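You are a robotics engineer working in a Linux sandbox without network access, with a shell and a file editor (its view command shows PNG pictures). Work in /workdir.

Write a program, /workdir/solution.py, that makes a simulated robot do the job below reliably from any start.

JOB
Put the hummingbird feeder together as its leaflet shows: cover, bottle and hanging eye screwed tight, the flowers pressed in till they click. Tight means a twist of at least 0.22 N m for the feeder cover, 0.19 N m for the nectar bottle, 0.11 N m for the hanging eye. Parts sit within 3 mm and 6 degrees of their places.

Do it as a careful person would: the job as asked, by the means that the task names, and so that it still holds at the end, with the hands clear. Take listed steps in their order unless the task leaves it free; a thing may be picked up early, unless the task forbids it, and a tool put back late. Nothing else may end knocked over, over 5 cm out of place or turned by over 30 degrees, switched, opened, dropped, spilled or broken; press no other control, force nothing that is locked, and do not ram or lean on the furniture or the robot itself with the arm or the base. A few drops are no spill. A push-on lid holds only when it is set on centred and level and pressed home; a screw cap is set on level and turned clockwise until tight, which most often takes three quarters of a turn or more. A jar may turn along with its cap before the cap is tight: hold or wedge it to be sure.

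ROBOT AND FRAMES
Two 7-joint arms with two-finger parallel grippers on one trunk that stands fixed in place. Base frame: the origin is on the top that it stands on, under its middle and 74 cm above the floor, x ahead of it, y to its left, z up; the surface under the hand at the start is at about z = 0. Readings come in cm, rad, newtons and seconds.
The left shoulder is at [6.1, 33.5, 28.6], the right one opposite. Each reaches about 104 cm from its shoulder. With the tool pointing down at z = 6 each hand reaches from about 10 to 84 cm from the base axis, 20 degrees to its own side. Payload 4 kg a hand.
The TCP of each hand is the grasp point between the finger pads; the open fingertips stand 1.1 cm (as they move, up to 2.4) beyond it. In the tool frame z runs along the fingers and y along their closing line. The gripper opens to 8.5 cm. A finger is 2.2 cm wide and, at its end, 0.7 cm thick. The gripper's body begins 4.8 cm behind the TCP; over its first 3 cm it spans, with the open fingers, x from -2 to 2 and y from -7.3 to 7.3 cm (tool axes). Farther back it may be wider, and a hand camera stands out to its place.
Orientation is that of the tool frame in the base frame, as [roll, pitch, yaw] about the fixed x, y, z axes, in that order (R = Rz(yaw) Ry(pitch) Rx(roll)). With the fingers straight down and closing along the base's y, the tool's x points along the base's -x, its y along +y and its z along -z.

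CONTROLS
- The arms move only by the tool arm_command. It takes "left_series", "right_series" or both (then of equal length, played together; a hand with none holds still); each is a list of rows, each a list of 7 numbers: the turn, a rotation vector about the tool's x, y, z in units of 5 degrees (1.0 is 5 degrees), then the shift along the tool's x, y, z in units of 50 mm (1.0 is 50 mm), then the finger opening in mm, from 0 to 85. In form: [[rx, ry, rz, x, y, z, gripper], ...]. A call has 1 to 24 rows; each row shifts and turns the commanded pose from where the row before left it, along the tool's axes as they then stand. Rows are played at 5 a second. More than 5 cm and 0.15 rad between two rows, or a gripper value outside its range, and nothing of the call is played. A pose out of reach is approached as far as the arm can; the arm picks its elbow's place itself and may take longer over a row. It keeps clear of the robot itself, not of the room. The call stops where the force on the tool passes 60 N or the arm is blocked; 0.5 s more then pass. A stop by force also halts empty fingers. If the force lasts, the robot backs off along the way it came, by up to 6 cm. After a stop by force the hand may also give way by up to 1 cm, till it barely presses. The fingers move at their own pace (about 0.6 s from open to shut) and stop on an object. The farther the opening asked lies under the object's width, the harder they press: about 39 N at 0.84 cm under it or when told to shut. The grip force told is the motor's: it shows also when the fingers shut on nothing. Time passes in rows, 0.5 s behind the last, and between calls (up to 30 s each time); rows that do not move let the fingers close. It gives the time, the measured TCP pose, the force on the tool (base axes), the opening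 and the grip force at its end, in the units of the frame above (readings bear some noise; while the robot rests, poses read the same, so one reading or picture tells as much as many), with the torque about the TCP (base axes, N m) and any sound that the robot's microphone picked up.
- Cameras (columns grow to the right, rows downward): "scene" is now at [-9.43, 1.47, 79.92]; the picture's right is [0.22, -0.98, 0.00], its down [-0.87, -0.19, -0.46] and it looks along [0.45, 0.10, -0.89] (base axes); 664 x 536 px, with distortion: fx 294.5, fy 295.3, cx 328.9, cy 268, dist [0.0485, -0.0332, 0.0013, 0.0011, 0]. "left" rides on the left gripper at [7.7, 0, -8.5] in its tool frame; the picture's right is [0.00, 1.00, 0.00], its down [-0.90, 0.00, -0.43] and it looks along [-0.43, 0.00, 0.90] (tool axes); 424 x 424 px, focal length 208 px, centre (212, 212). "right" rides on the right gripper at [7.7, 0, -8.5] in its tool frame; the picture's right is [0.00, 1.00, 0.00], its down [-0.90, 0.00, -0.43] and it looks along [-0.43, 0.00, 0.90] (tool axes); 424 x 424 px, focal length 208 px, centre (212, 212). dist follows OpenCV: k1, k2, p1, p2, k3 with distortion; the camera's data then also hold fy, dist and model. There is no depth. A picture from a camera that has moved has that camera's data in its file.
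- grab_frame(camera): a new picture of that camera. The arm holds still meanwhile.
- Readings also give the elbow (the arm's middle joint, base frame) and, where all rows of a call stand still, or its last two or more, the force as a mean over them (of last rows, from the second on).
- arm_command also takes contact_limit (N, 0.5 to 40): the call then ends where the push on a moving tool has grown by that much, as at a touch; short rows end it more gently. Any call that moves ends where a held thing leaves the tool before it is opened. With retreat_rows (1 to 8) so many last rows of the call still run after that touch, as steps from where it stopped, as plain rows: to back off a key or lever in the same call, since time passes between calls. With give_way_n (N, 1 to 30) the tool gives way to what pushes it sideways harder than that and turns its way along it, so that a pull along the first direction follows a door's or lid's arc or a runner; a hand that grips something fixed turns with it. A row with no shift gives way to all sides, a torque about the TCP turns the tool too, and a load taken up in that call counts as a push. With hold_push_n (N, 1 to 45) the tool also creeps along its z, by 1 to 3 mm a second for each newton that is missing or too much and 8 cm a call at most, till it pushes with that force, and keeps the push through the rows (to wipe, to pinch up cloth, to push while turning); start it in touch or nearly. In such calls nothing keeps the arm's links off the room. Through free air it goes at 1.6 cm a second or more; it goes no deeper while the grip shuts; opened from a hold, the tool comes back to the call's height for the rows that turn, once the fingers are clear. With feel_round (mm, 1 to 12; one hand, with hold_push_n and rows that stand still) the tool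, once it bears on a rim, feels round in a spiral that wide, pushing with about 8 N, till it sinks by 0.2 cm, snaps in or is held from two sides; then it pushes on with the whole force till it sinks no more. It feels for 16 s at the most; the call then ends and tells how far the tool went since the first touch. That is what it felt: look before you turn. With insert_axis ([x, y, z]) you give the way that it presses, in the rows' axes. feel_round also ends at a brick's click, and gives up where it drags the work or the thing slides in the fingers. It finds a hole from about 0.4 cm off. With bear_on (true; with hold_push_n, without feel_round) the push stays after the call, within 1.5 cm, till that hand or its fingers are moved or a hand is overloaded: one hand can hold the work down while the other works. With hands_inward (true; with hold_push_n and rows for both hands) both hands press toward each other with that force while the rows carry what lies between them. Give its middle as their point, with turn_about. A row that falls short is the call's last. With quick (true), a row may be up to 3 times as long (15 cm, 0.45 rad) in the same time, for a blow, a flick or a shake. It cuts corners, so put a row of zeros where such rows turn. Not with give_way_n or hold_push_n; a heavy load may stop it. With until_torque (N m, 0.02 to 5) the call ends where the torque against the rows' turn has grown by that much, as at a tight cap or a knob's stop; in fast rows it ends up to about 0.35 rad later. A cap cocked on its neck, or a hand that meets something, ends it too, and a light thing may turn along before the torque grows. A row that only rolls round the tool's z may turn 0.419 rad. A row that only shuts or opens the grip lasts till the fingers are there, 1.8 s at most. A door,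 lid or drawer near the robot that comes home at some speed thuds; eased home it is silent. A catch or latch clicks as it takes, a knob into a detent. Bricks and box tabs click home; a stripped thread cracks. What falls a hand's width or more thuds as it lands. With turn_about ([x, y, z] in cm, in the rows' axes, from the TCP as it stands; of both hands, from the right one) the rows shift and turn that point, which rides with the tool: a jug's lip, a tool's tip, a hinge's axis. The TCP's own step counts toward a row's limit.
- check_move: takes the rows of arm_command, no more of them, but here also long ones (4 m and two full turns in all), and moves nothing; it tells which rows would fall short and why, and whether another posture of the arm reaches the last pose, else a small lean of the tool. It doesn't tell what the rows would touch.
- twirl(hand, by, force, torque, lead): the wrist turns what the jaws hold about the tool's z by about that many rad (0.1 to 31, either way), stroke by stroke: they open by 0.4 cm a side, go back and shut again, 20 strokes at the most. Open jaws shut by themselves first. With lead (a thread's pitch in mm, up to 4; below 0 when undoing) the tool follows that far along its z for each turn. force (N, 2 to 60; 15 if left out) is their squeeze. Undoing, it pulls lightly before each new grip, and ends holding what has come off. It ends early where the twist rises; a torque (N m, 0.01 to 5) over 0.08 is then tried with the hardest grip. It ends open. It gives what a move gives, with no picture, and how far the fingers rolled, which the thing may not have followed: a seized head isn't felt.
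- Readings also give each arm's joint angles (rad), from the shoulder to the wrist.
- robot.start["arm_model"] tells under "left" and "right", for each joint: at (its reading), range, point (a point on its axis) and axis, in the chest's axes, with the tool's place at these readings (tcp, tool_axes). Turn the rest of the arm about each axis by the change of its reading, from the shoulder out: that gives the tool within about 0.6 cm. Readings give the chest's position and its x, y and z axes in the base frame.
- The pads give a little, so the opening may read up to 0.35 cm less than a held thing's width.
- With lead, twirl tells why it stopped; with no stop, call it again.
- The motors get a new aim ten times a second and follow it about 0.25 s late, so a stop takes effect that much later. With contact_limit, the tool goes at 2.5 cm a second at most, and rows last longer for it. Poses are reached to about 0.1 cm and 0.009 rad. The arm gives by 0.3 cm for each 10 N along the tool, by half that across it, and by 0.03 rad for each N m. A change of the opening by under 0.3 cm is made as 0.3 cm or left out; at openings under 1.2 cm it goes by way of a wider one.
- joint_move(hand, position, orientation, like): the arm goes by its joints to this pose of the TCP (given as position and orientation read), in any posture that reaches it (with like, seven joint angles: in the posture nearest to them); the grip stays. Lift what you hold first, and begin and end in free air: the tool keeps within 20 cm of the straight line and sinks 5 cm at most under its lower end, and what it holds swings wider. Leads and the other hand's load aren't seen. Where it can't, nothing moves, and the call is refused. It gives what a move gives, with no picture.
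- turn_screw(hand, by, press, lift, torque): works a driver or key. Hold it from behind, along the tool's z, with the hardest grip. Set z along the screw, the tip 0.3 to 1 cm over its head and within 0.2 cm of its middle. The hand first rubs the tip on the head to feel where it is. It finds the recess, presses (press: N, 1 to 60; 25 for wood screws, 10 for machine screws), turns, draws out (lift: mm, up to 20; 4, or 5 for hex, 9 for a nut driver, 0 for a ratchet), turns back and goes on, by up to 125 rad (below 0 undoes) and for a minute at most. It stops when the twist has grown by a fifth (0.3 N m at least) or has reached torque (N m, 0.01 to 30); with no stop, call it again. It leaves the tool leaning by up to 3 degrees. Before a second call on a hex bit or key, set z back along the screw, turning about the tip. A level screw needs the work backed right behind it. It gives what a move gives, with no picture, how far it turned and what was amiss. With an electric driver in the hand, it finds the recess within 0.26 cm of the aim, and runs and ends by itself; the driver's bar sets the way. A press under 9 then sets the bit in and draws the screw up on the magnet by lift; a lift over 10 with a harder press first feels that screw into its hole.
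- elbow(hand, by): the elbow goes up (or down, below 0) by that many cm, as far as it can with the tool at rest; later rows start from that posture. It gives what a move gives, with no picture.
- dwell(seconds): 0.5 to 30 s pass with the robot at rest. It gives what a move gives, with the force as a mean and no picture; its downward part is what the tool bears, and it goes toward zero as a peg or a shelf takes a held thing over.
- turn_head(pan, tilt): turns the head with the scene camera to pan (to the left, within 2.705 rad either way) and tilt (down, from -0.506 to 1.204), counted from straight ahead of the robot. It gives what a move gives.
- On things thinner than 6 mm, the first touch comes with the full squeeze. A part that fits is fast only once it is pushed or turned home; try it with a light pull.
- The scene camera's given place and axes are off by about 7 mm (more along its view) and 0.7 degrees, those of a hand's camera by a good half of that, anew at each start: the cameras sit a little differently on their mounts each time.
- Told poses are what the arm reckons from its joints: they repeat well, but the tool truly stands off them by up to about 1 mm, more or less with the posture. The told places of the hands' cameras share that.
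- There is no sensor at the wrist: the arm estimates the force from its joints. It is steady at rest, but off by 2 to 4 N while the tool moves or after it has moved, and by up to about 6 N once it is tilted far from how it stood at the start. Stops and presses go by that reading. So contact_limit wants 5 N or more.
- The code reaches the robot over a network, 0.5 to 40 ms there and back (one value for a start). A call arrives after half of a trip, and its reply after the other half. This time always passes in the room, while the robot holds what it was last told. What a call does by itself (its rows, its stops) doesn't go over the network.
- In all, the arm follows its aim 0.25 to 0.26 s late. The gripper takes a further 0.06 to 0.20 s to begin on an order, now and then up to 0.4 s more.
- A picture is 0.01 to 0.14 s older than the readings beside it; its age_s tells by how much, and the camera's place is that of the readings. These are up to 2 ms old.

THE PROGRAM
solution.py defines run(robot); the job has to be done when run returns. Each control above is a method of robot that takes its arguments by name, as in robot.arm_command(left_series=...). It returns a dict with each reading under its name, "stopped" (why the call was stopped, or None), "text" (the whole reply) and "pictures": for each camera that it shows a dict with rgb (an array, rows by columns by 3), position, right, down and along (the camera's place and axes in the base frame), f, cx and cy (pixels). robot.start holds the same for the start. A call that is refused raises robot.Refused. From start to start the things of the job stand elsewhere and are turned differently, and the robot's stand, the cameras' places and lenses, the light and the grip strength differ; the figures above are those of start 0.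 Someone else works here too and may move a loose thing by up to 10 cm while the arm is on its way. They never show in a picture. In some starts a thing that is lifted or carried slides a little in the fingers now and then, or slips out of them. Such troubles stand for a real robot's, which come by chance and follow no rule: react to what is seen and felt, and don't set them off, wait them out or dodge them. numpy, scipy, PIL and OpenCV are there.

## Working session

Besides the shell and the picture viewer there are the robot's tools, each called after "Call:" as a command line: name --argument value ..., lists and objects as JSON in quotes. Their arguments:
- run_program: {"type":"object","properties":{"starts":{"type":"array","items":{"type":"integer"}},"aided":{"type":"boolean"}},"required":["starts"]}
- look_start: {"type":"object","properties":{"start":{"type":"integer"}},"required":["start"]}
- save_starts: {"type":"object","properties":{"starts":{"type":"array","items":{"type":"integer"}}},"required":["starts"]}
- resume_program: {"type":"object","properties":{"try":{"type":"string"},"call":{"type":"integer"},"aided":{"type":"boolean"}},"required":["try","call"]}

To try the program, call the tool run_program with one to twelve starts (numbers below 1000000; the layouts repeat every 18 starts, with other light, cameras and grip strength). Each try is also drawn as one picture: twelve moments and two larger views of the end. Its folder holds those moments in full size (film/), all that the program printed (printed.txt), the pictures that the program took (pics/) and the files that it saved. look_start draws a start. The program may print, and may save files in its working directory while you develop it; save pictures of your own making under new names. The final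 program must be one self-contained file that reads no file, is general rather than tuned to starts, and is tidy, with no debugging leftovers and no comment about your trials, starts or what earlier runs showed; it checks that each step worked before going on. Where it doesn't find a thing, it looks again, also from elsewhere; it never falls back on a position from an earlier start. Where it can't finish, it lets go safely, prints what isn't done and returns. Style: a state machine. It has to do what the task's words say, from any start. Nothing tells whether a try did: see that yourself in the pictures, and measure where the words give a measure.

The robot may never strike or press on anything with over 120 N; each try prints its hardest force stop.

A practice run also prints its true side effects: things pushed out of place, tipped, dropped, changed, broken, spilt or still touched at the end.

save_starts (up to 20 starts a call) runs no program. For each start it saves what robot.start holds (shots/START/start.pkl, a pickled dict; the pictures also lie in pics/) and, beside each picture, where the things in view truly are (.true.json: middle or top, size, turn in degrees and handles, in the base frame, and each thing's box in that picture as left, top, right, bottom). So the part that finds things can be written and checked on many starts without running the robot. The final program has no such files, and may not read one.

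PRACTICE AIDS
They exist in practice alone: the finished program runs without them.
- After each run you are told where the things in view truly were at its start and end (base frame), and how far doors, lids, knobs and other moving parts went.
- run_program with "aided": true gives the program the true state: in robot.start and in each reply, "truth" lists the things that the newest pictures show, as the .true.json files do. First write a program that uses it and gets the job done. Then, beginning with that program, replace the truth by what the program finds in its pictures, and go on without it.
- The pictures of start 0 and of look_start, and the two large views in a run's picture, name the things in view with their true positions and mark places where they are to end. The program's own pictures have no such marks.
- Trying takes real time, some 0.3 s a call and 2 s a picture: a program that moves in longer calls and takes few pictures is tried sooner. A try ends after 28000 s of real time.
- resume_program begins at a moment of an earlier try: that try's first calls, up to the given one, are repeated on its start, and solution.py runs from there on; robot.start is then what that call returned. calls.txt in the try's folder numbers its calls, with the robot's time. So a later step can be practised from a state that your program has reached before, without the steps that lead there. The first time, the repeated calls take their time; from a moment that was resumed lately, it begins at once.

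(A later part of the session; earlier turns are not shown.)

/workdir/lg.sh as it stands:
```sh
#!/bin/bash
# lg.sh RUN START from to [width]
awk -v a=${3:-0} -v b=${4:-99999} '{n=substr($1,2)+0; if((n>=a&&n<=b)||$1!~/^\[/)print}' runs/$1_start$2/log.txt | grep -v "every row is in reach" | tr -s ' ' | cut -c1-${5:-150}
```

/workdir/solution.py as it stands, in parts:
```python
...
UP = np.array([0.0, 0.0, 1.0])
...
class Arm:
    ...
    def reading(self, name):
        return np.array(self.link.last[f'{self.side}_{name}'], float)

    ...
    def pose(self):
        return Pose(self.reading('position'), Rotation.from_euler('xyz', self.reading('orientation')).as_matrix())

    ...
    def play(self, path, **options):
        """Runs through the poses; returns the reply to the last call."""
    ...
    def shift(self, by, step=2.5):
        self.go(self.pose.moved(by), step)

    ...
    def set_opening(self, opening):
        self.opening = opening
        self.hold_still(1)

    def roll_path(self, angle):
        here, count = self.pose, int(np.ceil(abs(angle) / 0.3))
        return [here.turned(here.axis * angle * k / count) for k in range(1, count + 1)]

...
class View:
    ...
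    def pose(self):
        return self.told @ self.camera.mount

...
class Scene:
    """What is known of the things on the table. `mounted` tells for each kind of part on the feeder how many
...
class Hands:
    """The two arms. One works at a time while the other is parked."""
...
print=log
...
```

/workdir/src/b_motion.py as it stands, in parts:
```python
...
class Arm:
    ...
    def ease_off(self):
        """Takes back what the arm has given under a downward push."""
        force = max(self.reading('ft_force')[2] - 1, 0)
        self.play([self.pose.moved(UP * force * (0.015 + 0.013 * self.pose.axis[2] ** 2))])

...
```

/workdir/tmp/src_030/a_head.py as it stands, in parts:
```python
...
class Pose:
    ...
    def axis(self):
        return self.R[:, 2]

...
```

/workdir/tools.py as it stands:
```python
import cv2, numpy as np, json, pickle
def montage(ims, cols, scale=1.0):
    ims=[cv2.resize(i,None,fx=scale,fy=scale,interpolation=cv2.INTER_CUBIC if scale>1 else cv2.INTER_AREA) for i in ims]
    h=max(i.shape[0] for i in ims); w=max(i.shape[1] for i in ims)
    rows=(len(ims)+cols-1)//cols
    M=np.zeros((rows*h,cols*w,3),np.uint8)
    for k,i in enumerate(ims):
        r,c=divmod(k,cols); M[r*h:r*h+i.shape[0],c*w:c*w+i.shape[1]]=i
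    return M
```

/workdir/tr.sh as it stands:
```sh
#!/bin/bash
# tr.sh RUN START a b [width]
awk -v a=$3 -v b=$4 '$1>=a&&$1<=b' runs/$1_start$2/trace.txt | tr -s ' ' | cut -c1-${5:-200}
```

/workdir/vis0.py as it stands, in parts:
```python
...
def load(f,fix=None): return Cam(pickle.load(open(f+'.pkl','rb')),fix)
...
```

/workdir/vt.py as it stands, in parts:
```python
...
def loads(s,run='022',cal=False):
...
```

```bash
cd /workdir && cat src/e_scene.py
```

```text
# ---------------------------------------------------------------- the feeder and what lies about

@dataclass(frozen=True)
class Mouth:
    """How a part goes into its place: how much higher it stops if it misses, how much higher it may stop and
    still be in, and how far off to the side it may be."""
    entry: float = 0.0
    proud: float = np.inf
    play: float = 0.0


@dataclass
class Joint:
    """Where a part sits on the feeder: the height of its foot over the basin's when it is set on and when it is
    home, the turns that take it home, and the share of its contour that pictures have to confirm there."""
    set_on: float
    home: float
    mouth: Mouth
    turns: float = 0.0
    least_share: float = 0.42


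JOINTS = {RING: Joint(0.6, 0.6, Mouth(2.8, 0.2, 0.1)),
          COVER: Joint(2.9, 2.4, Mouth(0.5, 0.28, 0.14), 1.0, 0.62),
          FLOWER: Joint(2.6, 2.6, Mouth(1.2, 0.9, 0.3)),
          BOTTLE: Joint(4.55, 3.85, Mouth(1.25, 0.7, 0.14), 2.3),
          MOAT: Joint(17.1, 17.1, Mouth(3.45, 1.0, 0.13)),
          EYE: Joint(19.9, 19.3, Mouth(0.65, 0.36, 0.12), 6.0, 0.3)}
STACK = RING, COVER, BOTTLE, MOAT, EYE


@dataclass(eq=False)
class Seat:
    """A place to put a part: a point of its axis (`anchor`) goes to `offset` in the carrier's frame.
    `tolls` tell for each heading of a lying part how hard it is to go on from there."""
    carrier: Part
    offset: np.ndarray
    mouth: Mouth = Mouth()
    lean: float = 0.0
    anchor: float = 0.0
    hole: int = None
    tolls: np.ndarray = (0.0,)

    @property
    def azimuths(self):
        return ALL_ROUND + (0 if self.hole is None else bearing(self.carrier.pose.R @ self.offset))

    def toll(self, pose):
        return self.tolls[round(bearing(pose.axis) / TURN * len(self.tolls)) % len(self.tolls)]

    def pose(self, angle):
        """The pose of a part that lies here with its top toward this angle."""
        R = rot(UP * (angle + np.pi / 2)) @ rot([self.lean, 0, 0])
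        return Pose(self.carrier.pose.place(self.offset) - R[:, 2] * self.anchor, R)

    def tool(self, held, azimuth):
        """The tool's pose that puts a part here which has the pose `held` in the tool's frame."""
        spin = rot(UP * np.pi / 2 * (abs(held.axis[1]) > 0.7))
        tilt = np.arctan2(spin[0] @ held.axis, -held.axis[2])
        R = tool_axes(azimuth, tilt - np.sign(tilt) * self.lean) @ spin
        if self.lean == 0:
            R = rot(np.cross(R @ held.axis, UP)) @ R
        return Pose(self.carrier.pose.place(self.offset) - R @ held.place(UP * self.anchor), R)


class Scene:
    """What is known of the things on the table. `mounted` tells for each kind of part on the feeder how many
    turns it has been given, `flowers` for each filled hole whether its flower is pressed home."""

    def __init__(self):
        self.table = None
        self.feeder = None
        self.mounted = {}
        self.tight = set()
        self.flowers = {}
        self.loose = []

    def blocks(self, without=None):
        if self.feeder is None:
            return [block((30, 0), 18, (40, 90))] + [block((58 + z / 2, 0), z + 7, (10, 90)) for z in (14, 21)]
        parts = [self.feeder, self.table.holder, *self.table.sleeves, *self.loose]
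        parts += [self.on_feeder(FLOWER, hole) for hole in self.flowers]
        return self.table.blocks + [b for part in parts if part is not without for b in part.blocks]

    def things(self, near, without=None):
        """What else may show in a picture of this place."""
        parts = [self.feeder, self.table.holder, *self.table.sleeves, *self.loose]
        return [part.thing for part in parts
                if part is not without and flat_distance(part.middle, near) < 9 + part.kind.radius + part.middle[2]]

    def upper_works(self):
        """The feeder without its red parts, beside or on which something may lie."""
        return [([(HIDDEN, np.zeros((3, 3)))] + [piece for piece in self.feeder.kind.shape if piece[0] != RED], self.feeder.pose)]

    def height(self, kind):
        joint = JOINTS[kind]
        turns = joint.turns if kind in self.tight else self.mounted.get(kind, 0)
        return np.interp(turns, (0, joint.turns), (joint.set_on, joint.home))

    def seat(self, kind, hole=None):
        beside = 0 if hole is None else heading(HOLE_ANGLES[hole]) * HOLE_RING
        return Seat(self.feeder, UP * self.height(kind) + beside, JOINTS[kind].mouth, hole=hole)

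    def on_feeder(self, kind, hole=None):
        return Part(kind, self.feeder.pose @ Pose(self.seat(kind, hole).offset, np.eye(3)))

    def feeder_kind(self, without=None):
        """The basin with what is on it so far."""
        shape, profile = list(BASIN_SHAPE), list(BASIN.profile)
        lid = sum((HOLE_SHAPES[hole] for hole in range(5) if hole not in self.flowers), LID_SHAPE)
        bottle = [(HIDDEN, points) for _, points in GLASS_SHAPE] + CAP_SHAPE + STUD_SHAPE * (MOAT not in self.mounted)
        for kind, pieces in zip(STACK, (HOOPS_SHAPE, lid, bottle, MOAT_SHAPE, [(HIDDEN, EYE_SHAPE[0][1])])):
            if kind in self.mounted and kind is not without:
                shape += shifted(pieces, UP * self.height(kind))
                profile += [(self.height(kind) + top, radius) for top, radius in kind.profile]
        for hole in self.flowers if without is not FLOWER else ():
            shape += shifted(BLOSSOM_SHAPE, self.seat(FLOWER, hole).offset)
        turns = np.arange(40) * TURN / 40 if 0 < len(self.flowers) < 5 else FIFTH_ROUND
        rest = Rest(0, 2, 2, (0, max(radius for _, radius in profile)), turns if COVER in self.mounted else (0.0,))
        return Kind('feeder', shape, RED, sorted(profile), [rest], (), 0.25, 1, (RED,))

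    def mount(self, kind, turns=0.0):
        """Notes that the part is on the feeder and has been given so many turns, or with None that it is not."""
        self.mounted = {other: given for other, given in {**self.mounted, kind: turns}.items() if given is not None}
        self.feeder.kind = self.feeder_kind()

    def plant(self, hole, pressed):
        """Notes that the hole holds a flower, or with None that it does not."""
        self.flowers = {other: state for other, state in {**self.flowers, hole: pressed}.items() if state is not None}
        self.feeder.kind = self.feeder_kind()

    def relocate(self, part, views):
        """Brings the pose of a part, the feeder or a fixture up to date; tells how far it is seen to have moved."""
        others, turns = self.things(part.middle, part), [0.0]
        views = [view for view in views if len(view.contour([part.thing, *others])[0]) > 15]
        if not views:
            return 0.0
        if part is self.feeder:
            turns = wrap(np.array(part.kind.rests[0].turns), TURN if 0 < len(self.flowers) < 5 else TURN / 5)
        turn = max(turns, key=lambda turn: likeness((part.kind.shape, part.pose.turned(UP * turn)), views, others)
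                   - 0.02 * abs(turn))
        found = measure(Part(part.kind, part.pose.turned(UP * turn)), views, self.table, others)
        found.score = min(found.score, likeness(found.thing, views[-1:], others, part.kind.marks, unseen=1))
        known, rivals = [other for other in [self.feeder, *self.loose] if other is not part], []
        if found.score < CONVINCING and len(part.kind.rests) > 1:
            rivals += search(part.kind, views, self.table, known, around(found.middle, 0.7 * part.kind.length + 2), 1,
                             self.table.support(found.middle, part.kind), self.upper_works())
        if found.score < max(part.kind.least_score, 0.6 * part.score) and part.kind not in (HOLDER, SLEEVE):
            rivals += search(part.kind, views[-1:], self.table, known, around(part.middle, 20), 3)
        for rival in distinct(rivals)[:1]:
            found = rival if rival.score > max(found.score + 0.1, part.kind.least_score) else found
        if found.score < DOUBTFUL * part.kind.least_score:
            raise Setback(f'the {part.kind.name} is not where it was')
        moved = np.linalg.norm(found.middle - part.middle) + 2 * np.linalg.norm(found.pose.axis - part.pose.axis)
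        part.pose, part.score = found.pose, found.score
        return moved

    def find_mounted(self, kind, views):
        """The part as the views show it in its seat, or None if it isn't there."""
        guess, others = self.on_feeder(kind).pose, [(self.feeder_kind(kind).shape, self.feeder.pose)]
        shape = CAP_SHAPE if kind is BOTTLE else kind.shape
        guesses = [guess.turned(UP * turn) for turn in ((0.0,) if kind is COVER else kind.rests[0].turns)]
        guess = max(guesses, key=lambda pose: likeness((shape, pose), views, others))
        pose, share = fit(shape, guess, [0.06, 0.06, 0.2, 0.015, 0.015, 0.3], views, others)
        return Part(kind, pose, share) if share > JOINTS[kind].least_share else None

    def read_feeder(self, views):
        """Corrects what is noted of the feeder: its top part may have fallen off, or the next one into its seat."""
        self.relocate(self.feeder, views)
        for kind in STACK[max(len(self.mounted) - 1, 0):len(self.mounted) + 1]:
            if kind not in self.tight:
                self.mount(kind, self.mounted.get(kind, 0.0) if self.find_mounted(kind, views) else None)
            if kind not in self.tight and (kind not in self.mounted or JOINTS[kind].turns):
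                break
        others = [(self.feeder_kind(FLOWER).shape, self.feeder.pose)]
        for hole in [hole for hole in range(5) if COVER in self.tight and not self.flowers.get(hole)]:
            blossom = BLOSSOM_SHAPE, self.on_feeder(FLOWER, hole).pose
            seen = [view.contrast([blossom, *others]).get(YELLOW, (0, 0)) for view in views]
            shown = [contrast for contrast, pixels in seen if pixels > 20]
            if shown:
                self.plant(hole, False if max(shown) > 0.1 else None)

    def find_feeder(self, views):
        self.table = Table(views)
        feeders = search(self.feeder.kind, views, self.table, [], around(self.feeder.middle, 18), 3)
        if not feeders:
            raise Setback('the feeder is not in sight')
        self.feeder.pose = min(feeders, key=lambda found: flat_distance(found.middle, self.feeder.middle)).pose

    def missing(self, kind):
        """How many parts of this kind are still to go on the feeder and have not been seen clearly."""
        wanted = 5 - len(self.flowers) if kind is FLOWER else int(kind not in self.mounted)
        return wanted - sum(part.kind is kind and part.score > kind.least_score for part in self.loose)

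    def take_stock(self, views):
        """Looks for the missing parts; tells whether all have been seen clearly by now."""
        if COVER in self.tight:
            self.table.deck = self.on_feeder(COVER).pose.place(UP * COVER.profile[0][0])
        for kind in filter(self.missing, (*STACK, FLOWER)):
            doubtful = [part for part in self.loose if part.kind is kind and part.score <= kind.least_score]
            known, count = [part for part in self.loose if part not in doubtful], self.missing(kind)
            found = search(kind, views, self.table, [self.feeder, *known], self.table.area, 5 + 2 * count)
            if COVER in self.tight and kind in (FLOWER, EYE):
                for floor, reach in ((self.table.deck[2], COVER.radius), (BOARD_TOP + 0.5, RING.radius + 1)):
                    found += search(kind, views, self.table, [self.feeder, *known], around(self.feeder.middle, reach), 2,
                                    floor, self.upper_works())
            self.loose = known + distinct(found + doubtful)[:count]
        return not any(map(self.missing, (*STACK, FLOWER)))

    def in_way_of_ring(self):
        return [part for part in self.loose if part.kind is not RING
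                and flat_distance(part.pose.place(part.kind.rims), self.feeder.middle).min() < RING.radius + 0.3]

    def stands(self, part):
        """Seats away from the feeder in which a part of this kind stands upright."""
        if part.kind is BOTTLE:
            return [Seat(self.table.holder, 0 * UP, Mouth(1.5, 0.8, 0.25))]
        if part.kind is FLOWER:
            return [Seat(sleeve, SLEEVE_FLOOR * UP, Mouth(1.1, 0.6, 0.12)) for sleeve in self.table.sleeves[1:] if all(
                flat_distance(other.middle, sleeve.middle) > (1 if other is part else other.kind.radius + 2.5)
                for other in [self.feeder, *self.loose])]
        return self.free_spots(part, part.kind.rests[0])

    def beds(self, part):
        """Seats in which a part of this kind lies on its side."""
        return [seat for rest in part.kind.rests if 0.5 < rest.lean < 2.5 for seat in self.free_spots(part, rest)]

    def free_spots(self, part, rest):
        """The roomiest places on the board, for the part at this rest."""
        board, kind = self.table.board, part.kind
        grid = corners(np.arange(-8, 7, 2), np.arange(-26, 27, 2), (0,))
        blocks = [b for b in self.blocks(part) if b[5] > BOARD_TOP] + [block(self.feeder.middle, 9, radius=9)]
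        spheres = np.c_[board.place(grid) + [0, 0, 0.1], np.zeros(len(grid))][:, None]
        room = np.minimum(clearance(spheres + [0, 0, 99, 0], [(*b[:5], 200) for b in blocks]),
                          (BOARD_HALF - np.abs(grid[:, :2])).min(1)) - max(kind.radius, np.sin(rest.lean) * kind.length / 2)
        spots = []
        while len(spots) < 4 and room.max() > (2.5 if spots else 0.5):
            spots.append(grid[room.argmax()])
            room[flat_distance(grid, spots[-1]) < 10] = 0
        anchor = kind.length / 2 if rest.lean else 0
        height = rest.height + (anchor - rest.anchor) * np.cos(rest.lean) + 0.25
        return [Seat(Part(None, board), spot + UP * height, lean=rest.lean, anchor=anchor) for spot in spots]
```

```bash
cd /workdir && ./lg.sh 031 46 300 430 220; ls runs/031_start46 | head -100 | tr '\n' ' '; ./tr.sh 031 46 330 345 200
```

```text
[303 451s] ! heard: snap
[303 451s] push 16 rows 10 d [ 0.01 -0.01 -0.14] F [-0.5 4.2 15.7] Tz 0.15 
[304 452s] pressed [0.16] at [-0.02 0.08 0.03] tool z [-0.06 0.53 -0.85]
[306 454s] step: set the bottle in
[309 463s] plan left nectar bottle tilt -1.33 h 8.20 cost 1.45 tool z [ 0.01 0.24 -0.97] to feeder
[309 463s] seen bottle [55.34 -7.42 2.88] lean 90 ERR [ 0.14 0.08 -0.22] t93 moved 3.63 score 0.51
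[317 483s] plan right nectar bottle tilt 1.10 h 8.20 cost 1.34 tool z [-0.1 0.45 -0.89] to feeder
[317 483s] seen bottle [55.44 -7.58 3.17] lean 94 ERR [ 0.24 -0.08 0.07] t93 moved 0.47 score 0.70
[319 484s] seen bottle [55.45 -7.76 3.2 ] lean 94 ERR [ 0.25 -0.26 0.1 ] t93 moved 0.20 score 0.62
[328 493s] gap 5.61
[330 494s] held bottle [55.48 -7.59 8.24] lean 94 ERR [ 0.18 -0.09 -0.06] t93 ch [-0.04 -0.08 0.21] 0.6d TRUE [-0.09 0.08 1.17]
[335 513s] held bottle [43.96 23.75 21.31] lean 0 ERR [-0.14 0.05 0.11] t1 ch [ 0.07 -0.04 0.13] 0.3d TRUE [-0.05 -0.05 1.18]
[335 513s] seen feeder [31.39 23.84 2.6 ] lean 0 ERR [ 0.09 0.14 -0. ] t0 moved 0.31 score 0.58
[337 515s] held bottle [31.37 23.72 16.62] lean 0 ERR [-0.13 0.12 0.12] t1 ch [0.02 0.04 0.05] 0.2d TRUE [-0.07 -0.09 1.19]
[337 515s] seen feeder [31.4 23.83 2.6 ] lean 0 ERR [ 0.1 0.13 -0. ] t0 moved 0.01 score 0.58
[343 521s] lowered [0.24] at [-0.14 0.02 0.24] tool z [-0.63 0.62 -0.47]
[345 523s] step: screw the bottle tight
[348 526s] plan right nectar bottle tilt 0.00 h 12.65 cost 0.04 tool z [ 0. -0. -1.] to
[348 526s] seen feeder [31.36 23.91 2.59] lean 1 ERR [ 0.06 0.21 -0.01] t0 moved 0.15 score 0.78
[350 528s] seen feeder [31.33 23.88 2.6 ] lean 1 ERR [ 0.03 0.18 -0. ] t0 moved 0.04 score 0.77
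[350 528s] on feeder bottle [31.21 23.84 13.82] lean 1 ERR [-0.09 0.14 0.02] t0 share 0.95
[356 535s] gap 5.72
[359 539s] push 8.00 rows 7 d [ 0.29 -0.1 -0.14] F [-1.7 0.9 8.5] Tz 0.03 
[365 560s] push 8.00 rows 20 d [-0.04 0.42 0.05] F [-2. 4. 8.5] Tz 0.16 
[372 583s] push 8.91 rows 20 d [-0.48 -0.2 0.01] F [-9.5 -1.3 8. ] Tz -0.01 
[380 612s] push 14.34 rows 21 d [-0.38 0.38 -0.39] F [-0.3 4. 14.2] Tz -0.03 
[390 626s] setback: the fingers missed the nectar bottle
[390 626s] step: recover
[392 628s] step: look the table over
[418 692s] seen feeder [30.13 27.64 2.62] lean 1 ERR [ 0.03 -0.16 -0.78] t7 moved 0.17 score 0.40
[418 692s] on feeder bottle [30.51 26.99 12.94] lean 4 ERR [ 0.01 0.49 -0.96] t7 share 0.46
[418 692s] read ['perch ring', 'feeder cover', 'nectar bottle'] {3: True, 2: True, 0: True, 1: True, 4: True}
[418 692s] stock moat [33.6 6.66 2. ] lean 0 ERR [0.1 0.06 0. ] t0 0.90
[418 692s] stock eye [45.79 -5.91 1.62] lean 101 ERR [0.09 0.09 0.02] t101 0.72
[418 692s] step: screw the bottle tight
[424 719s] plan right nectar bottle tilt 0.00 h 12.65 cost 0.31 tool z [-0.02 0.01 -1. ] to
[424 719s] seen feeder [29.95 28.17 2.61] lean 0 ERR [-0.15 0.37 -0.79] t7 moved 0.67 score 0.32
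[426 720s] seen feeder [29.99 28.05 2.62] lean 1 ERR [-0.11 0.25 -0.78] t7 moved 0.16 score 0.25
[426 720s] on feeder bottle [30.03 28.18 13.09] lean 1 ERR [-0.47 1.68 -0.81] t7 share 0.08
[426 720s] setback: the nectar bottle is not on the feeder
[426 720s] step: recover
[428 723s] step: look the table over
calls.txt film film.png log.txt pics printed.txt solution.py state0057.pkl state0085.pkl state0113.pkl state0147.pkl state0179.pkl state0211.pkl state0242.pkl state0271.pkl state0306.pkl state0345.pkl state0418.pkl state0492.pkl state0524.pkl state0574.pkl trace.txt v0003.pkl v0005.pkl v0009.pkl v0011.pkl v0016.pkl v0018.pkl v0022.pkl v0024.pkl v0026.pkl v0028.pkl v0031.pkl v0037.pkl v0040.pkl v0042.pkl v0044.pkl v0046.pkl v0049.pkl v0053.pkl v0055.pkl v0057.pkl v0060.pkl v0062.pkl v0068.pkl v0071.pkl v0073.pkl v0083.pkl v0085.pkl v0088.pkl v0090.pkl v0099.pkl v0102.pkl v0104.pkl v0118.pkl v0120.pkl v0143.pkl v0147.pkl v0151.pkl v0153.pkl v0163.pkl v0166.pkl v0168.pkl v0182.pkl v0184.pkl v0195.pkl v0198.pkl v0200.pkl v0214.pkl v0216.pkl v0227.pkl v0230.pkl v0232.pkl v0245.pkl v0247.pkl v0250.pkl v0252.pkl v0260.pkl v0263.pkl v0265.pkl v0278.pkl v0280.pkl v0290.pkl v0293.pkl v0295.pkl v0309.pkl v0317.pkl v0319.pkl v0330.pkl v0335.pkl v0337.pkl v0348.pkl v0350.pkl v0396.pkl v0398.pkl v0400.pkl v0402.pkl v0406.pkl v0408.pkl v0412.pkl 331 498.9 arm_c r n7 sum [ 0. 0. 0. -3.88 0.02 -12.38] g0 {} p[ 56.35 -11.17 21.82] o[ 3.14 0.54 -1.33] F[ 0.4 -1.1 0. ] T[ 0.08 -0.16 -0.1 ] gap 5.61 
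332 511.2 joint r n1 sum [0 0 0 0 0 0] g0 {} p[40.46 16.37 24.85] o[ 3.13 -1.09 2.36] F[-1.6 0.7 0. ] T[-0.19 -0.33 -0.13] gap 5.61 
333 512.6 arm_c r n4 sum [ 0.35 -0.02 0.1 -2. 7.84 2.67] g0 {} p[44.86 23.02 21.79] o[-3.14 -1.09 2.36] F[-2.4 -0.9 -0.7] T[ 0.01 -0.39 -0.3 ] gap 5.61 
336 514.6 arm_c r n6 sum [-0.19 -0.45 0. 0.03 -8.81 10.1 ] g0 {} p[32.28 22.95 17.13] o[-3.14 -1.07 2.35] F[-2.9 -0.3 -1.6] T[ 0. -0.36 -0.2 ] gap 5.61 
338 515.6 arm_c r n1 sum [ 0.01 0.47 0.14 -0.97 0.1 0.59] g0 {} p[32.38 23.11 16.01] o[-3.13 -1.09 2.35] F[-2.7 -3.3 -2.2] T[ 0.47 -0.24 -0.27] gap 5.61 
339 516.4 arm_c r n1 sum [-0.16 -0.22 -0.07 -0. -0.09 0.02] g0 {} p[32.29 23.02 16.04] o[-3.13 -1.09 2.34] F[-3.4 -1.6 -2.7] T[ 0.41 -0.2 -0.24] gap 5.61 
340 517.1 arm_c r n1 sum [-0.04 -0.16 -0.09 -0.02 0.03 0.02] g0 {} p[32.24 23.03 16.01] o[ 3.14 -1.08 2.36] F[-3. -2.6 -2.5] T[ 0.39 -0.14 -0.27] gap 5.61 
341 517.9 arm_c r n1 sum [ 0.03 0.03 0.16 -0.01 0.04 -0.01] g0 {} p[32.35 23.07 15.95] o[ 3.14 -1.08 2.36] F[-2.9 -2.3 -3.3] T[ 0.29 -0.1 -0.27] gap 5.61 
342 518.6 arm_c r n1 sum [ 0.03 0.03 0.16 0.03 -0.02 -0. ] g0 {} p[32.32 23.05 16. ] o[-3.13 -1.08 2.34] F[-0.7 -1.2 -2.5] T[ 0.16 -0.02 -0.01] gap 5.61 
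343 521.0 arm_c r n17 sum [ 0.15 -0.05 -0.21 -2.87 0.02 1.53] g0 {'contact_limit': 6.0} p[32.17 23.08 14.54] o[-3.14 -1.08 2.35] F[-4.2 -2.4 1.8] T[-0.03 -0.5 -0.14] gap 5.61 stopped in row 10 (right 
344 521.9 arm_c r n1 sum [0. 0. 0. 0. 0. 0.] g68 {} p[32.26 23.14 14.53] o[-3.14 -1.08 2.35] F[-3.6 -0.7 0.1] T[ 0.11 -0.19 -0.39] gap 6.84 
345 523.1 arm_c r n3 sum [ 0. 0. 0. 0. 0. -4.5] g68 {} p[35.09 20.27 16.64] o[-3.13 -1.08 2.35] F[-2.3 -2.4 0.9] T[ 0.03 -0.36 -0.28] gap 6.84 
```

```bash
cd /workdir && grep -n "tight\|put the ant" runs/031_start44/log.txt; awk '/screw the bottle tight/,/put the ant/' runs/031_start44/log.txt | tr -s ' ' | cut -c1-200; awk '/screw the bottle tight/,/put the ant/' runs/028_start7/log.txt | tr -s ' ' | cut -c1-200; cat vu.py
```

```text
44:[104 199s] step: screw the cover tight
202:[433 855s] step: screw the bottle tight
217:[481 943s] step: put the ant moat over the stud
245:[537 1028s] step: screw the hanging eye tight
[433 855s] step: screw the bottle tight
[435 856s] ! every row is in reach
[436 856s] plan right nectar bottle tilt 0.00 h 12.65 cost 0.01 tool z [-0.01 0.01 -1. ] to
[436 856s] seen feeder [31.5 23.87 2.61] lean 0 ERR [0. 0.07 0.01] t0 moved 0.05 score 0.70
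[438 858s] seen feeder [31.5 23.89 2.62] lean 1 ERR [-0. 0.09 0.02] t0 moved 0.02 score 0.63
[438 858s] on feeder bottle [31.56 23.82 13.94] lean 0 ERR [0.06 0.02 0.14] t0 share 0.83
[447 866s] gap 5.69
[450 870s] push 8.00 rows 5 d [-0.01 -0.11 -0.06] F [ 1.4 -3.7 7.7] Tz -0.03 
[458 887s] push 8.00 rows 19 d [ 0.09 0.01 -0.22] F [-1.5 -3.1 8.6] Tz -0.09 
[464 906s] push 8.34 rows 21 d [ 0.03 0.03 -0.27] F [ 0.1 -2.4 9.2] Tz 0.01 
[470 924s] push 13.48 rows 20 d [ 0.04 0.19 -0.17] F [ 0.5 -2.1 1.4] Tz -0.19 stopped in row 17 (right hand)
[472 927s] push 13.75 rows 7 d [-0.12 0.06 -0.01] F [-2.3 -1.2 0.9] Tz -0.12 stopped in row 3 (right hand):
[475 930s] turned 2.53
[481 943s] seen feeder [31.29 24.15 2.61] lean 0 ERR [-0.11 0.05 0.01] t0 moved 0.38 score 0.65
[481 943s] on feeder bottle [31.32 24.1 13.15] lean 0 ERR [-0.08 -0. 0.05] t0 share 0.96
[481 943s] step: put the ant moat over the stud
[361 548s] step: screw the bottle tight
[363 551s] ! every row is in reach
[364 551s] plan right nectar bottle tilt 0.00 h 12.65 cost 0.05 tool z [ 0. -0.01 -1. ] to
[364 551s] seen feeder [26.38 8.64 2.59] lean 0 ERR [-0.22 0.04 -0.01] t0 moved 0.30 score 0.77
[366 552s] seen feeder [26.41 8.66 2.58] lean 0 ERR [-0.19 0.06 -0.02] t0 moved 0.03 score 0.75
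[366 552s] on feeder bottle [26.44 8.66 13.58] lean 0 ERR [-0.16 0.06 -0.22] t0 share 0.89
[375 561s] gap 5.69
[381 581s] push 8.00 rows 22 d [ 0.02 0.08 -0.29] F [ 0. -2.1 7.6] Tz 0.07 
[387 604s] push 8.63 rows 22 d [-0.02 0.08 -0.3 ] F [-2.8 -0.4 8.1] Tz 0.08 
[394 623s] push 14.34 rows 22 d [-0.39 0.07 -0.17] F [-1.8 -1.5 0.5] Tz -0.10 stopped in row 16 (right hand)
[396 625s] push 14.56 rows 10 d [-0.32 0.48 -0.02] F [-2.5 2.1 1. ] Tz -0.08 stopped in row 4 (right hand):
[399 628s] turned 2.53
[405 638s] seen feeder [25.71 9.57 2.63] lean 0 ERR [-0.19 -0.03 0.03] t0 moved 1.19 score 0.73
[405 638s] on feeder bottle [25.75 9.59 13.01] lean 0 ERR [-0.15 -0.01 -0.09] t0 share 0.91
[405 638s] step: put the ant moat over the stud
# offline tools for dev-build runs
import glob,pickle,time,sys,os
exec(''.join(open(f).read() for f in sorted(glob.glob('src/?_*.py'))))
from tools import montage
np.set_printoptions(precision=2,suppress=True,linewidth=200)
def rd(r): return 'runs/'+r if os.path.isdir('runs/'+r) else sorted(glob.glob('runs/%s*'%r))[-1]
def final_cam(r,side,cache={}):
    if (r,side) not in cache:
        m,c,_=pickle.load(open(sorted(glob.glob(rd(r)+'/state????.pkl'))[-1],'rb'))['arms'][side=='right']; cam=cache[r,side]=Camera(); cam.mount=Pose(*m); cam.cast=c; cam.calibrated=True
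    return cache[r,side]
def lv(r,n,cams={}):
    d=pickle.load(open('%s/v%04d.pkl'%(rd(r),n),'rb')); d['rgb']=cv2.imdecode(d['png'],1)
    cam=final_cam(r,d['side'])
    v=View(d,cam,Pose(*d['tool']),d['gap']); v.truth=d['truth']; v.name=str(n); v.raw=d['rgb']; v.gap=d['gap']; v.side=d['side']; return v
def nums(r,a=0,b=99999): return [n for n in (int(f[-8:-4]) for f in sorted(glob.glob(rd(r)+'/v????.pkl'))) if a<=n<=b]
def lvs(r,a,b): return [lv(r,n) for n in nums(r,a,b)]
KINDS={k.name:k for k in (RING,COVER,FLOWER,BOTTLE,MOAT,EYE)}
import textwrap
_s=open('src/d_finding.py').read(); SUR=textwrap.dedent(_s[_s.index('        self.surroundings = '):_s.index('    def support(')])
def scene_of(r,n=None):
    fs=sorted(glob.glob(rd(r)+'/state????.pkl')); f=[f for f in fs if n is None or int(f[-8:-4])<=n][-1]; d=pickle.load(open(f,'rb'))
    s=Scene(); t=s.table=Table.__new__(Table); t.__dict__.update(d['table']); t.board=Pose(*d['board']); t.leaflet=Pose(*d['leaflet'])
    t.holder=Part(HOLDER,t.board.moved(vec(11.5,-30,0))); t.sleeves=[Part(SLEEVE,t.board.moved(vec(-7.05,12.5+5*k,0))) for k in range(5)]
    x,y=t.board.p[:2]; t.area=(0,y-46),(x+32,y+46); t.deck=None
    exec(SUR,dict(globals(),self=t,x=x,y=y))
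    s.mounted={KINDS[k]:h for k,h in d['mounted'].items()}; s.flowers=d['flowers']; s.tight={KINDS[k] for k in d.get('tight',[])}
    if 'tight' not in d: s.tight={k for k,h in s.mounted.items() if JOINTS[k].turns and h==JOINTS[k].home}; s.mounted={k:0 for k in s.mounted}; s.flowers={h:True for h in s.flowers}
    pass; s.feeder=Part(BASIN,Pose(*d['feeder'])); s.feeder.kind=s.feeder_kind()
    s.loose=[Part(KINDS[n],Pose(*p),sc) for n,p,sc in d['loose']]; return s
def tr(v,name): return [t for t in v.truth or [] if name in t['name']]
def draw(v,things=(),centre=None,half=212,scale=1,others=(),reach=2):
    u,w=v.project(centre) if centre is not None else (212,212); u0,w0=u-half,w-half
    im=cv2.warpAffine(v.raw[:,:,::-1],np.array([[scale,0,-u0*scale],[0,scale,-w0*scale]],float),(int(2*half*scale),)*2,flags=cv2.INTER_CUBIC)
    im=(255*(im/255.)**.8).astype(np.uint8)
    for th in things:
        P,N,C=v.contour([th,*others])
        if not len(P): continue
        o,c=v.edges(P,N,C,reach)
        for a,oo,cc in zip((v.project(P)-[u0,w0])*scale,o,c):
            cv2.circle(im,(int(a[0]*8),int(a[1]*8)),5,(255,255,0) if cc>.5 and abs(oo)<1.1 else (255,0,255),-1,cv2.LINE_AA,3)
    im=im[::-1,::-1].copy(); cv2.putText(im,v.name,(4,14),0,.45,(255,255,255),1); return im
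def save(ims,cols,name='tmp/a.png',scale=1.0): cv2.imwrite(name,montage(ims,cols,scale))
class FakeRobot:
    Refused=KeyError
    def __init__(s,n): s.start=pickle.load(open('shots/%d/start.pkl'%(n%18),'rb'))
def hands_of(s,n):
    h=Hands(FakeRobot(n),s); h.link.last=dict(h.link.last)
    for a in h.arms:
        h.link.last[a.side+'_joint angles']=a.parked_posture.tolist(); h.link.last[a.side+'_position']=a.parking.p.tolist(); h.link.last[a.side+'_orientation']=Rotation.from_matrix(a.parking.R).as_euler('xyz').tolist()
    return h
def pose_at(r,n):
    import re
    l=[l for l in open(rd(r)+'/trace.txt') if l.startswith('%d '%n)][0]
    p,o=(vec(*re.search(' '+k+r'\[(.*?)\]',l).group(1).split()) for k in 'po'); return Pose(p,Rotation.from_euler('xyz',o).as_matrix())
```

```bash
cd /workdir && sed -n '352,362p' runs/031_start46/calls.txt | cut -c1-220; cat build.py; cat ed.py
```

```text
352 530.9 s arm_command
353 531.6 s arm_command
354 532.3 s arm_command
355 533.0 s arm_command
356 534.6 s arm_command
357 535.3 s arm_command
358 536.0 s arm_command
359 539.2 s arm_command
360 539.9 s arm_command
361 540.8 s arm_command
362 543.9 s arm_command
import sys,glob,pickle,base64
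# build.py final | dev [most] [run/stateNNNN]
src=''.join(open(f).read() for f in sorted(glob.glob('src/?_*.py')))
if sys.argv[1]=='dev':
    src+=open('dev.py').read()+'MOST=%s\n'%(sys.argv[2] if len(sys.argv)>2 else 7)
    if len(sys.argv)>3:
        d=pickle.load(open(f'runs/{sys.argv[3]}.pkl','rb')); st=pickle.load(open('shots/%d/start.pkl'%(int(sys.argv[3].split('/')[0].split('start')[1])%18),'rb'))
        d['start']={k:st[k] for k in ('arm_model','chest position','chest axes')}
        src+='import base64\nRESUME=pickle.loads(base64.b64decode(%r))\n'%base64.b64encode(pickle.dumps(d))
    else: src+='RESUME=None\n'
open('solution.py','w').write(src)
A,B,C,D,E,F,G=['src/'+x for x in 'a_head.py b_motion.py c_vision.py d_finding.py e_scene.py f_hands.py g_job.py'.split()]
def sub(f,a,b,n=1):
    s=open(f).read(); assert s.count(a)>=1,(f,a); assert n==0 or s.count(a)==n,(f,a,s.count(a)); open(f,'w').write(s.replace(a,b))
def cut(f,a,b,new):
    s=open(f).read(); i=s.index(a); j=s.index(b,i) if b else len(s); open(f,'w').write(s[:i]+new+s[j:])
```

```bash
cd /workdir && cp solution.py tmp/solution_031.py && cat > mkx.py <<'EOF'
# mkx.py body.py LAYOUT : experiment solution = src + body (defines run)
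import sys,glob,pickle,base64
src=''.join(open(f).read() for f in sorted(glob.glob('src/?_*.py')))
st=pickle.load(open('shots/%d/start.pkl'%(int(sys.argv[2])%18),'rb'))
d={k:st[k] for k in ('arm_model','chest position','chest axes')}
src+='import base64,pickle\nnp.set_printoptions(precision=2,suppress=True,linewidth=200)\nSTART=pickle.loads(base64.b64decode(%r))\n'%base64.b64encode(pickle.dumps(d))
open('solution.py','w').write(src+open(sys.argv[1]).read())
EOF
cat > tmp/x1.py <<'EOF'
def run(robot):
    robot.start=dict(START,**dict(robot.dwell(seconds=.5)))
    h=Hands(robot,Scene()); arm=h.arms[1]
    def show(s): print(s,arm.pose.p,arm.joints,'elbow',arm.reading('elbow'),'F',arm.reading('ft_force'),'lean %.3f'%(np.pi-arm.pose.lean))
    show('start'); print('left',h.arms[0].pose.p,h.arms[0].reading('elbow'))
    arm.set_opening(7.6); show('open'); arm.shift(7*UP); show('up')
    for a in (85,-171,308,-325):
        n=int(np.ceil(abs(a)/55))
        for k in range(n):
            r=arm.play(arm.roll_path(np.radians(a/n))); show('%d'%(a/n))
    for a in (308,-325,325,-325):
        r=arm.play(arm.roll_path(np.radians(a))); show('%d'%a)
EOF
python3 mkx.py tmp/x1.py 46
```

```text
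(no output)
```

Call:
resume_program --try "031_start46" --call 358 --aided true

```text
start 46: the program ran to its end; ended at 586 s after 25 calls; force stops 0; side effects: none; picture: runs/032_start46/film.png
truly, at the start (base frame, cm): perch ring middle [42.5, 47.1, 1.4], turned 179.0 degrees; ant moat middle [33.5, 6.6, 2.0], turned 116.0 degrees; feeder cover middle [19.2, -7.0, 2.6], turned -156.0 degrees; feeding flower middle [24.7, 47.5, 2.1], turned 1.0 degrees; feeding flower middle [21.7, 32.4, 2.1], turned -83.0 degrees; feeding flower middle [21.6, 37.2, 2.1], turned 150.0 degrees; feeding flower middle [20.5, 21.8, 2.1], turned 168.0 degrees; nectar bottle middle [52.6, -7.6, 3.8], turned 85.0 degrees; hanging eye middle [45.7, -6.0, 1.6], turned -92.0 degrees; orange t-shirt middle [41.9, 68.2, 3.8], its own corners (two of the hem, then the upper outer ends) [[40.4, 66.2, 0.5], [41.2, 71.3, 0.6], [38.4, 76.6, 0.5], [47.0, 63.6, 0.5]], the middle of its top edge [41.5, 70.8, 7.4], 18% lying open; teal board middle [35.9, 21.0, 1.3], turned -90.0 degrees; nectar basin middle [31.4, 23.5, 2.6], turned -90.0 degrees; wash basket middle [36.9, 69.0, 2.8], turned -90.0 degrees; dryer ball middle [24.7, 64.5, 3.2], turned -90.0 degrees; hummingbird feeder leaflet middle [63.3, 21.0, 13.3], turned -90.0 degrees; folded teal t-shirt middle [44.0, -26.3, 3.1], turned -89.0 degrees
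truly, at the end (base frame, cm): perch ring middle [31.3, 23.5, 2.0], turned 166.0 degrees; ant moat middle [33.5, 6.6, 2.0], turned 116.0 degrees; feeder cover middle [31.4, 23.5, 5.0], turned -152.0 degrees; feeding flower middle [30.8, 19.2, 4.7], turned -111.0 degrees; feeding flower middle [34.3, 26.6, 4.7], turned -171.0 degrees; feeding flower middle [35.2, 21.6, 4.7], turned 174.0 degrees; feeding flower middle [29.3, 27.3, 4.7], turned -6.0 degrees; feeding flower middle [27.1, 22.7, 4.7], turned 165.0 degrees; nectar bottle middle [31.4, 23.5, 13.8], turned -102.0 degrees; hanging eye middle [45.7, -6.0, 1.6], turned -92.0 degrees; nectar basin middle [31.4, 23.5, 2.6], turned -89.0 degrees; teal board middle [35.9, 21.0, 1.3], turned -90.0 degrees; dryer ball middle [24.7, 64.5, 3.2], turned -90.0 degrees; hummingbird feeder leaflet middle [63.3, 21.0, 13.3], turned -90.0 degrees; orange t-shirt middle [41.9, 68.2, 3.8], its own corners (two of the hem, then the upper outer ends) [[40.4, 66.2, 0.5], [41.2, 71.3, 0.6], [38.4, 76.6, 0.5], [47.0, 63.6, 0.5]], the middle of its top edge [41.5, 70.8, 7.4], 18% lying open; wash basket middle [36.9, 69.0, 2.8], turned -90.0 degrees
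F [-3.3 -0.1  2.6] lean 0.010
-42 [31.51 23.87 25.27] [ 1.24  0.83  0.27  0.77 -0.2   1.57  0.59] elbow [16.71 -3.61 56.68] F [-2.1  0.2  2.3] lean 0.008
-42 [31.53 23.84 25.22] [ 1.04  0.86 -0.32  0.75  0.23  1.57  1.14] elbow [22.6  -5.99 56.3 ] F [-1.6 -0.4  3. ] lean 0.011
-42 [31.57 23.86 25.06] [ 0.89  0.95 -0.86  0.74  0.66  1.65  1.7 ] elbow [27.88 -7.08 53.5 ] F [-2.1 -0.9  3.5] lean 0.008
-42 [31.62 23.79 25.12] [ 0.87  0.98 -0.99  0.74  0.77  1.68  2.4 ] elbow [29.09 -7.1  52.39] F [-0.6  0.8  1.6] lean 0.007
51 [31.54 23.89 25.17] [ 1.04  0.85 -0.3   0.75  0.22  1.56  1.72] elbow [22.41 -6.   56.41] F [-1.7  0.2 -0.4] lean 0.008
51 [31.51 23.84 25.2 ] [ 1.29  0.85  0.44  0.77 -0.33  1.58  1.08] elbow [15.31 -2.68 56.29] F [-2.3  0.1  3.4] lean 0.014
51 [31.53 23.86 25.2 ] [ 1.4   0.89  0.77  0.78 -0.58  1.64  0.3 ] elbow [12.5  -0.59 54.71] F [-1.4  1.8  0.9] lean 0.014
51 [31.6  23.81 25.14] [ 1.45  0.93  0.96  0.79 -0.72  1.68 -0.53] elbow [10.99  0.61 53.39] F [-3.9 -0.6  3. ] lean 0.009
51 [31.49 23.86 25.13] [ 1.48  0.96  1.1   0.79 -0.83  1.72 -1.39] elbow [10.    1.59 52.2 ] F [-2.1  1.4  2.1] lean 0.009
51 [31.6  23.84 25.14] [ 1.5   1.    1.25  0.79 -0.96  1.77 -2.25] elbow [ 9.3   2.71 50.59] F [-0.9  0.3  1.6] lean 0.010
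-54 [31.57 23.85 25.23] [ 1.33  0.85  0.54  0.78 -0.41  1.59 -1.51] elbow [14.31 -2.09 55.89] F [-1.   1.5  0.7] lean 0.010
-54 [31.63 23.85 25.21] [ 1.06  0.85 -0.23  0.75  0.16  1.56 -0.82] elbow [21.7 -5.8 56.5] F [-1.5  0.7  0.8] lean 0.011
-54 [31.52 23.84 25.12] [ 0.99  0.88 -0.49  0.75  0.37  1.58  0.03] elbow [24.31 -6.51 55.7 ] F [-0.7  0.3  0.5] lean 0.009
-54 [31.58 23.81 25.21] [ 0.93  0.92 -0.68  0.73  0.52  1.62  0.91] elbow [26.19 -6.8  54.6 ] F [-2.6 -0.6  1.9] lean 0.013
-54 [31.51 23.81 25.18] [ 0.89  0.95 -0.86  0.74  0.66  1.65  1.8 ] elbow [27.9  -7.01 53.51] F [-2.6  1.   2.4] lean 0.010
-54 [31.53 23.78 25.13] [ 0.85  0.99 -1.04  0.75  0.81  1.69  2.69] elbow [29.61 -7.21 52.11] F [-0.8  1.1  1.4] lean 0.005
308 [31.53 23.85 25.13] [ 1.43  0.9   0.86  0.79 -0.64  1.65 -2.06] elbow [11.59 -0.1  54.2 ] F [-2.   0.7  1.8] lean 0.007
-325 [31.55 23.82 25.16] [ 0.83  1.06 -1.25  0.73  0.99  1.76  2.93] elbow [31.2  -6.78 49.79] F [-1.4  1.3  3.4] lean 0.011
325 [31.54 23.81 25.15] [ 1.42  0.9   0.84  0.79 -0.63  1.65 -2.07] elbow [11.7  -0.19 54.3 ] F [-2.8  1.2  3.2] lean 0.009
-325 [31.57 23.75 25.14] [ 0.84  1.04 -1.19  0.74  0.94  1.74  2.95] elbow [30.7 -6.9 50.5] F [-1.8 -0.2  1.6] lean 0.008
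```

```bash
cd /workdir && head -5 runs/032_start46/printed.txt && cat > tmp/x2.py <<'EOF'
def run(robot):
    robot.start=dict(START,**dict(robot.dwell(seconds=.5)))
    h=Hands(robot,Scene()); arm=h.arms[1]
    def show(s,look=True):
        t=''
        if look:
            T=robot.grab_frame(camera='scene')['truth']
            t=' '.join('%s %s t%s y%s'%(x['name'][-6:],x['centre'],x['tilt'],x.get('yaw',x.get('turn'))) for x in T if x['name'] in('nectar basin','nectar bottle'))
        print(s,'%.0f'%h.link.last['t'],arm.pose.p,'ax',arm.pose.axis[:2]*57,'F',arm.reading('ft_force'),'T',arm.reading('wrist_torque'),arm.gap,t)
    arm.opening=0
    show('start')
    def stroke(a,n,push):
        for k in range(n):
            r=arm.play([arm.pose]*2+arm.roll_path(np.radians(a/n)),hold_push_n=push,until_torque=.45); show('%d %s'%(a/n,(r['stopped'] or '')[:7]))
        arm.ease_off()
    def back(a):
        arm.set_opening(7.6); show('open'); arm.run(arm.roll_path(-np.radians(a))); show('back'); arm.set_opening(0); show('shut')
    stroke(85,1,8); back(171); stroke(308,4,8); back(325); stroke(308,1,8); back(325)
EOF
python3 mkx.py tmp/x2.py 46; python3 - <<'EOF'
import pickle
d=pickle.load(open('/workdir/runs/031_start46/v0350.pkl','rb'))
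print([t for t in d['truth'] if 'basin' in t['name']])
EOF
```

```text
start [31.33 23.84 18.38] [ 1.27  0.85  0.29  0.96 -0.22  1.36  1.35] elbow [15.99 -2.81 56.09] F [-4.5  2.6  4.8] lean 0.002
left [23.   58.   31.97] [ 5.4  33.12 70.69]
open [31.31 23.84 18.38] [ 1.27  0.85  0.28  0.96 -0.22  1.35  1.35] elbow [15.99 -2.8  56.21] F [-2.6  0.5  1.3] lean 0.003
up [31.58 23.82 25.17] [ 1.24  0.83  0.27  0.78 -0.2   1.56  1.33] elbow [16.71 -3.71 56.79] F [-2.4 -0.5  0.5] lean 0.006
42 [31.59 23.81 25.13] [ 1.37  0.88  0.68  0.78 -0.51  1.62  0.72] elbow [13.21 -1.21 55.21] F [-2.   2.   0.8] lean 0.014
[{'name': 'nectar basin', 'centre': [31.3, 23.7, 2.6], 'size': [12.6, 12.6, 3.4], 'yaw': -91.0, 'tilt': 0, 'foot_top_z': [0.9, 4.3]}]
```

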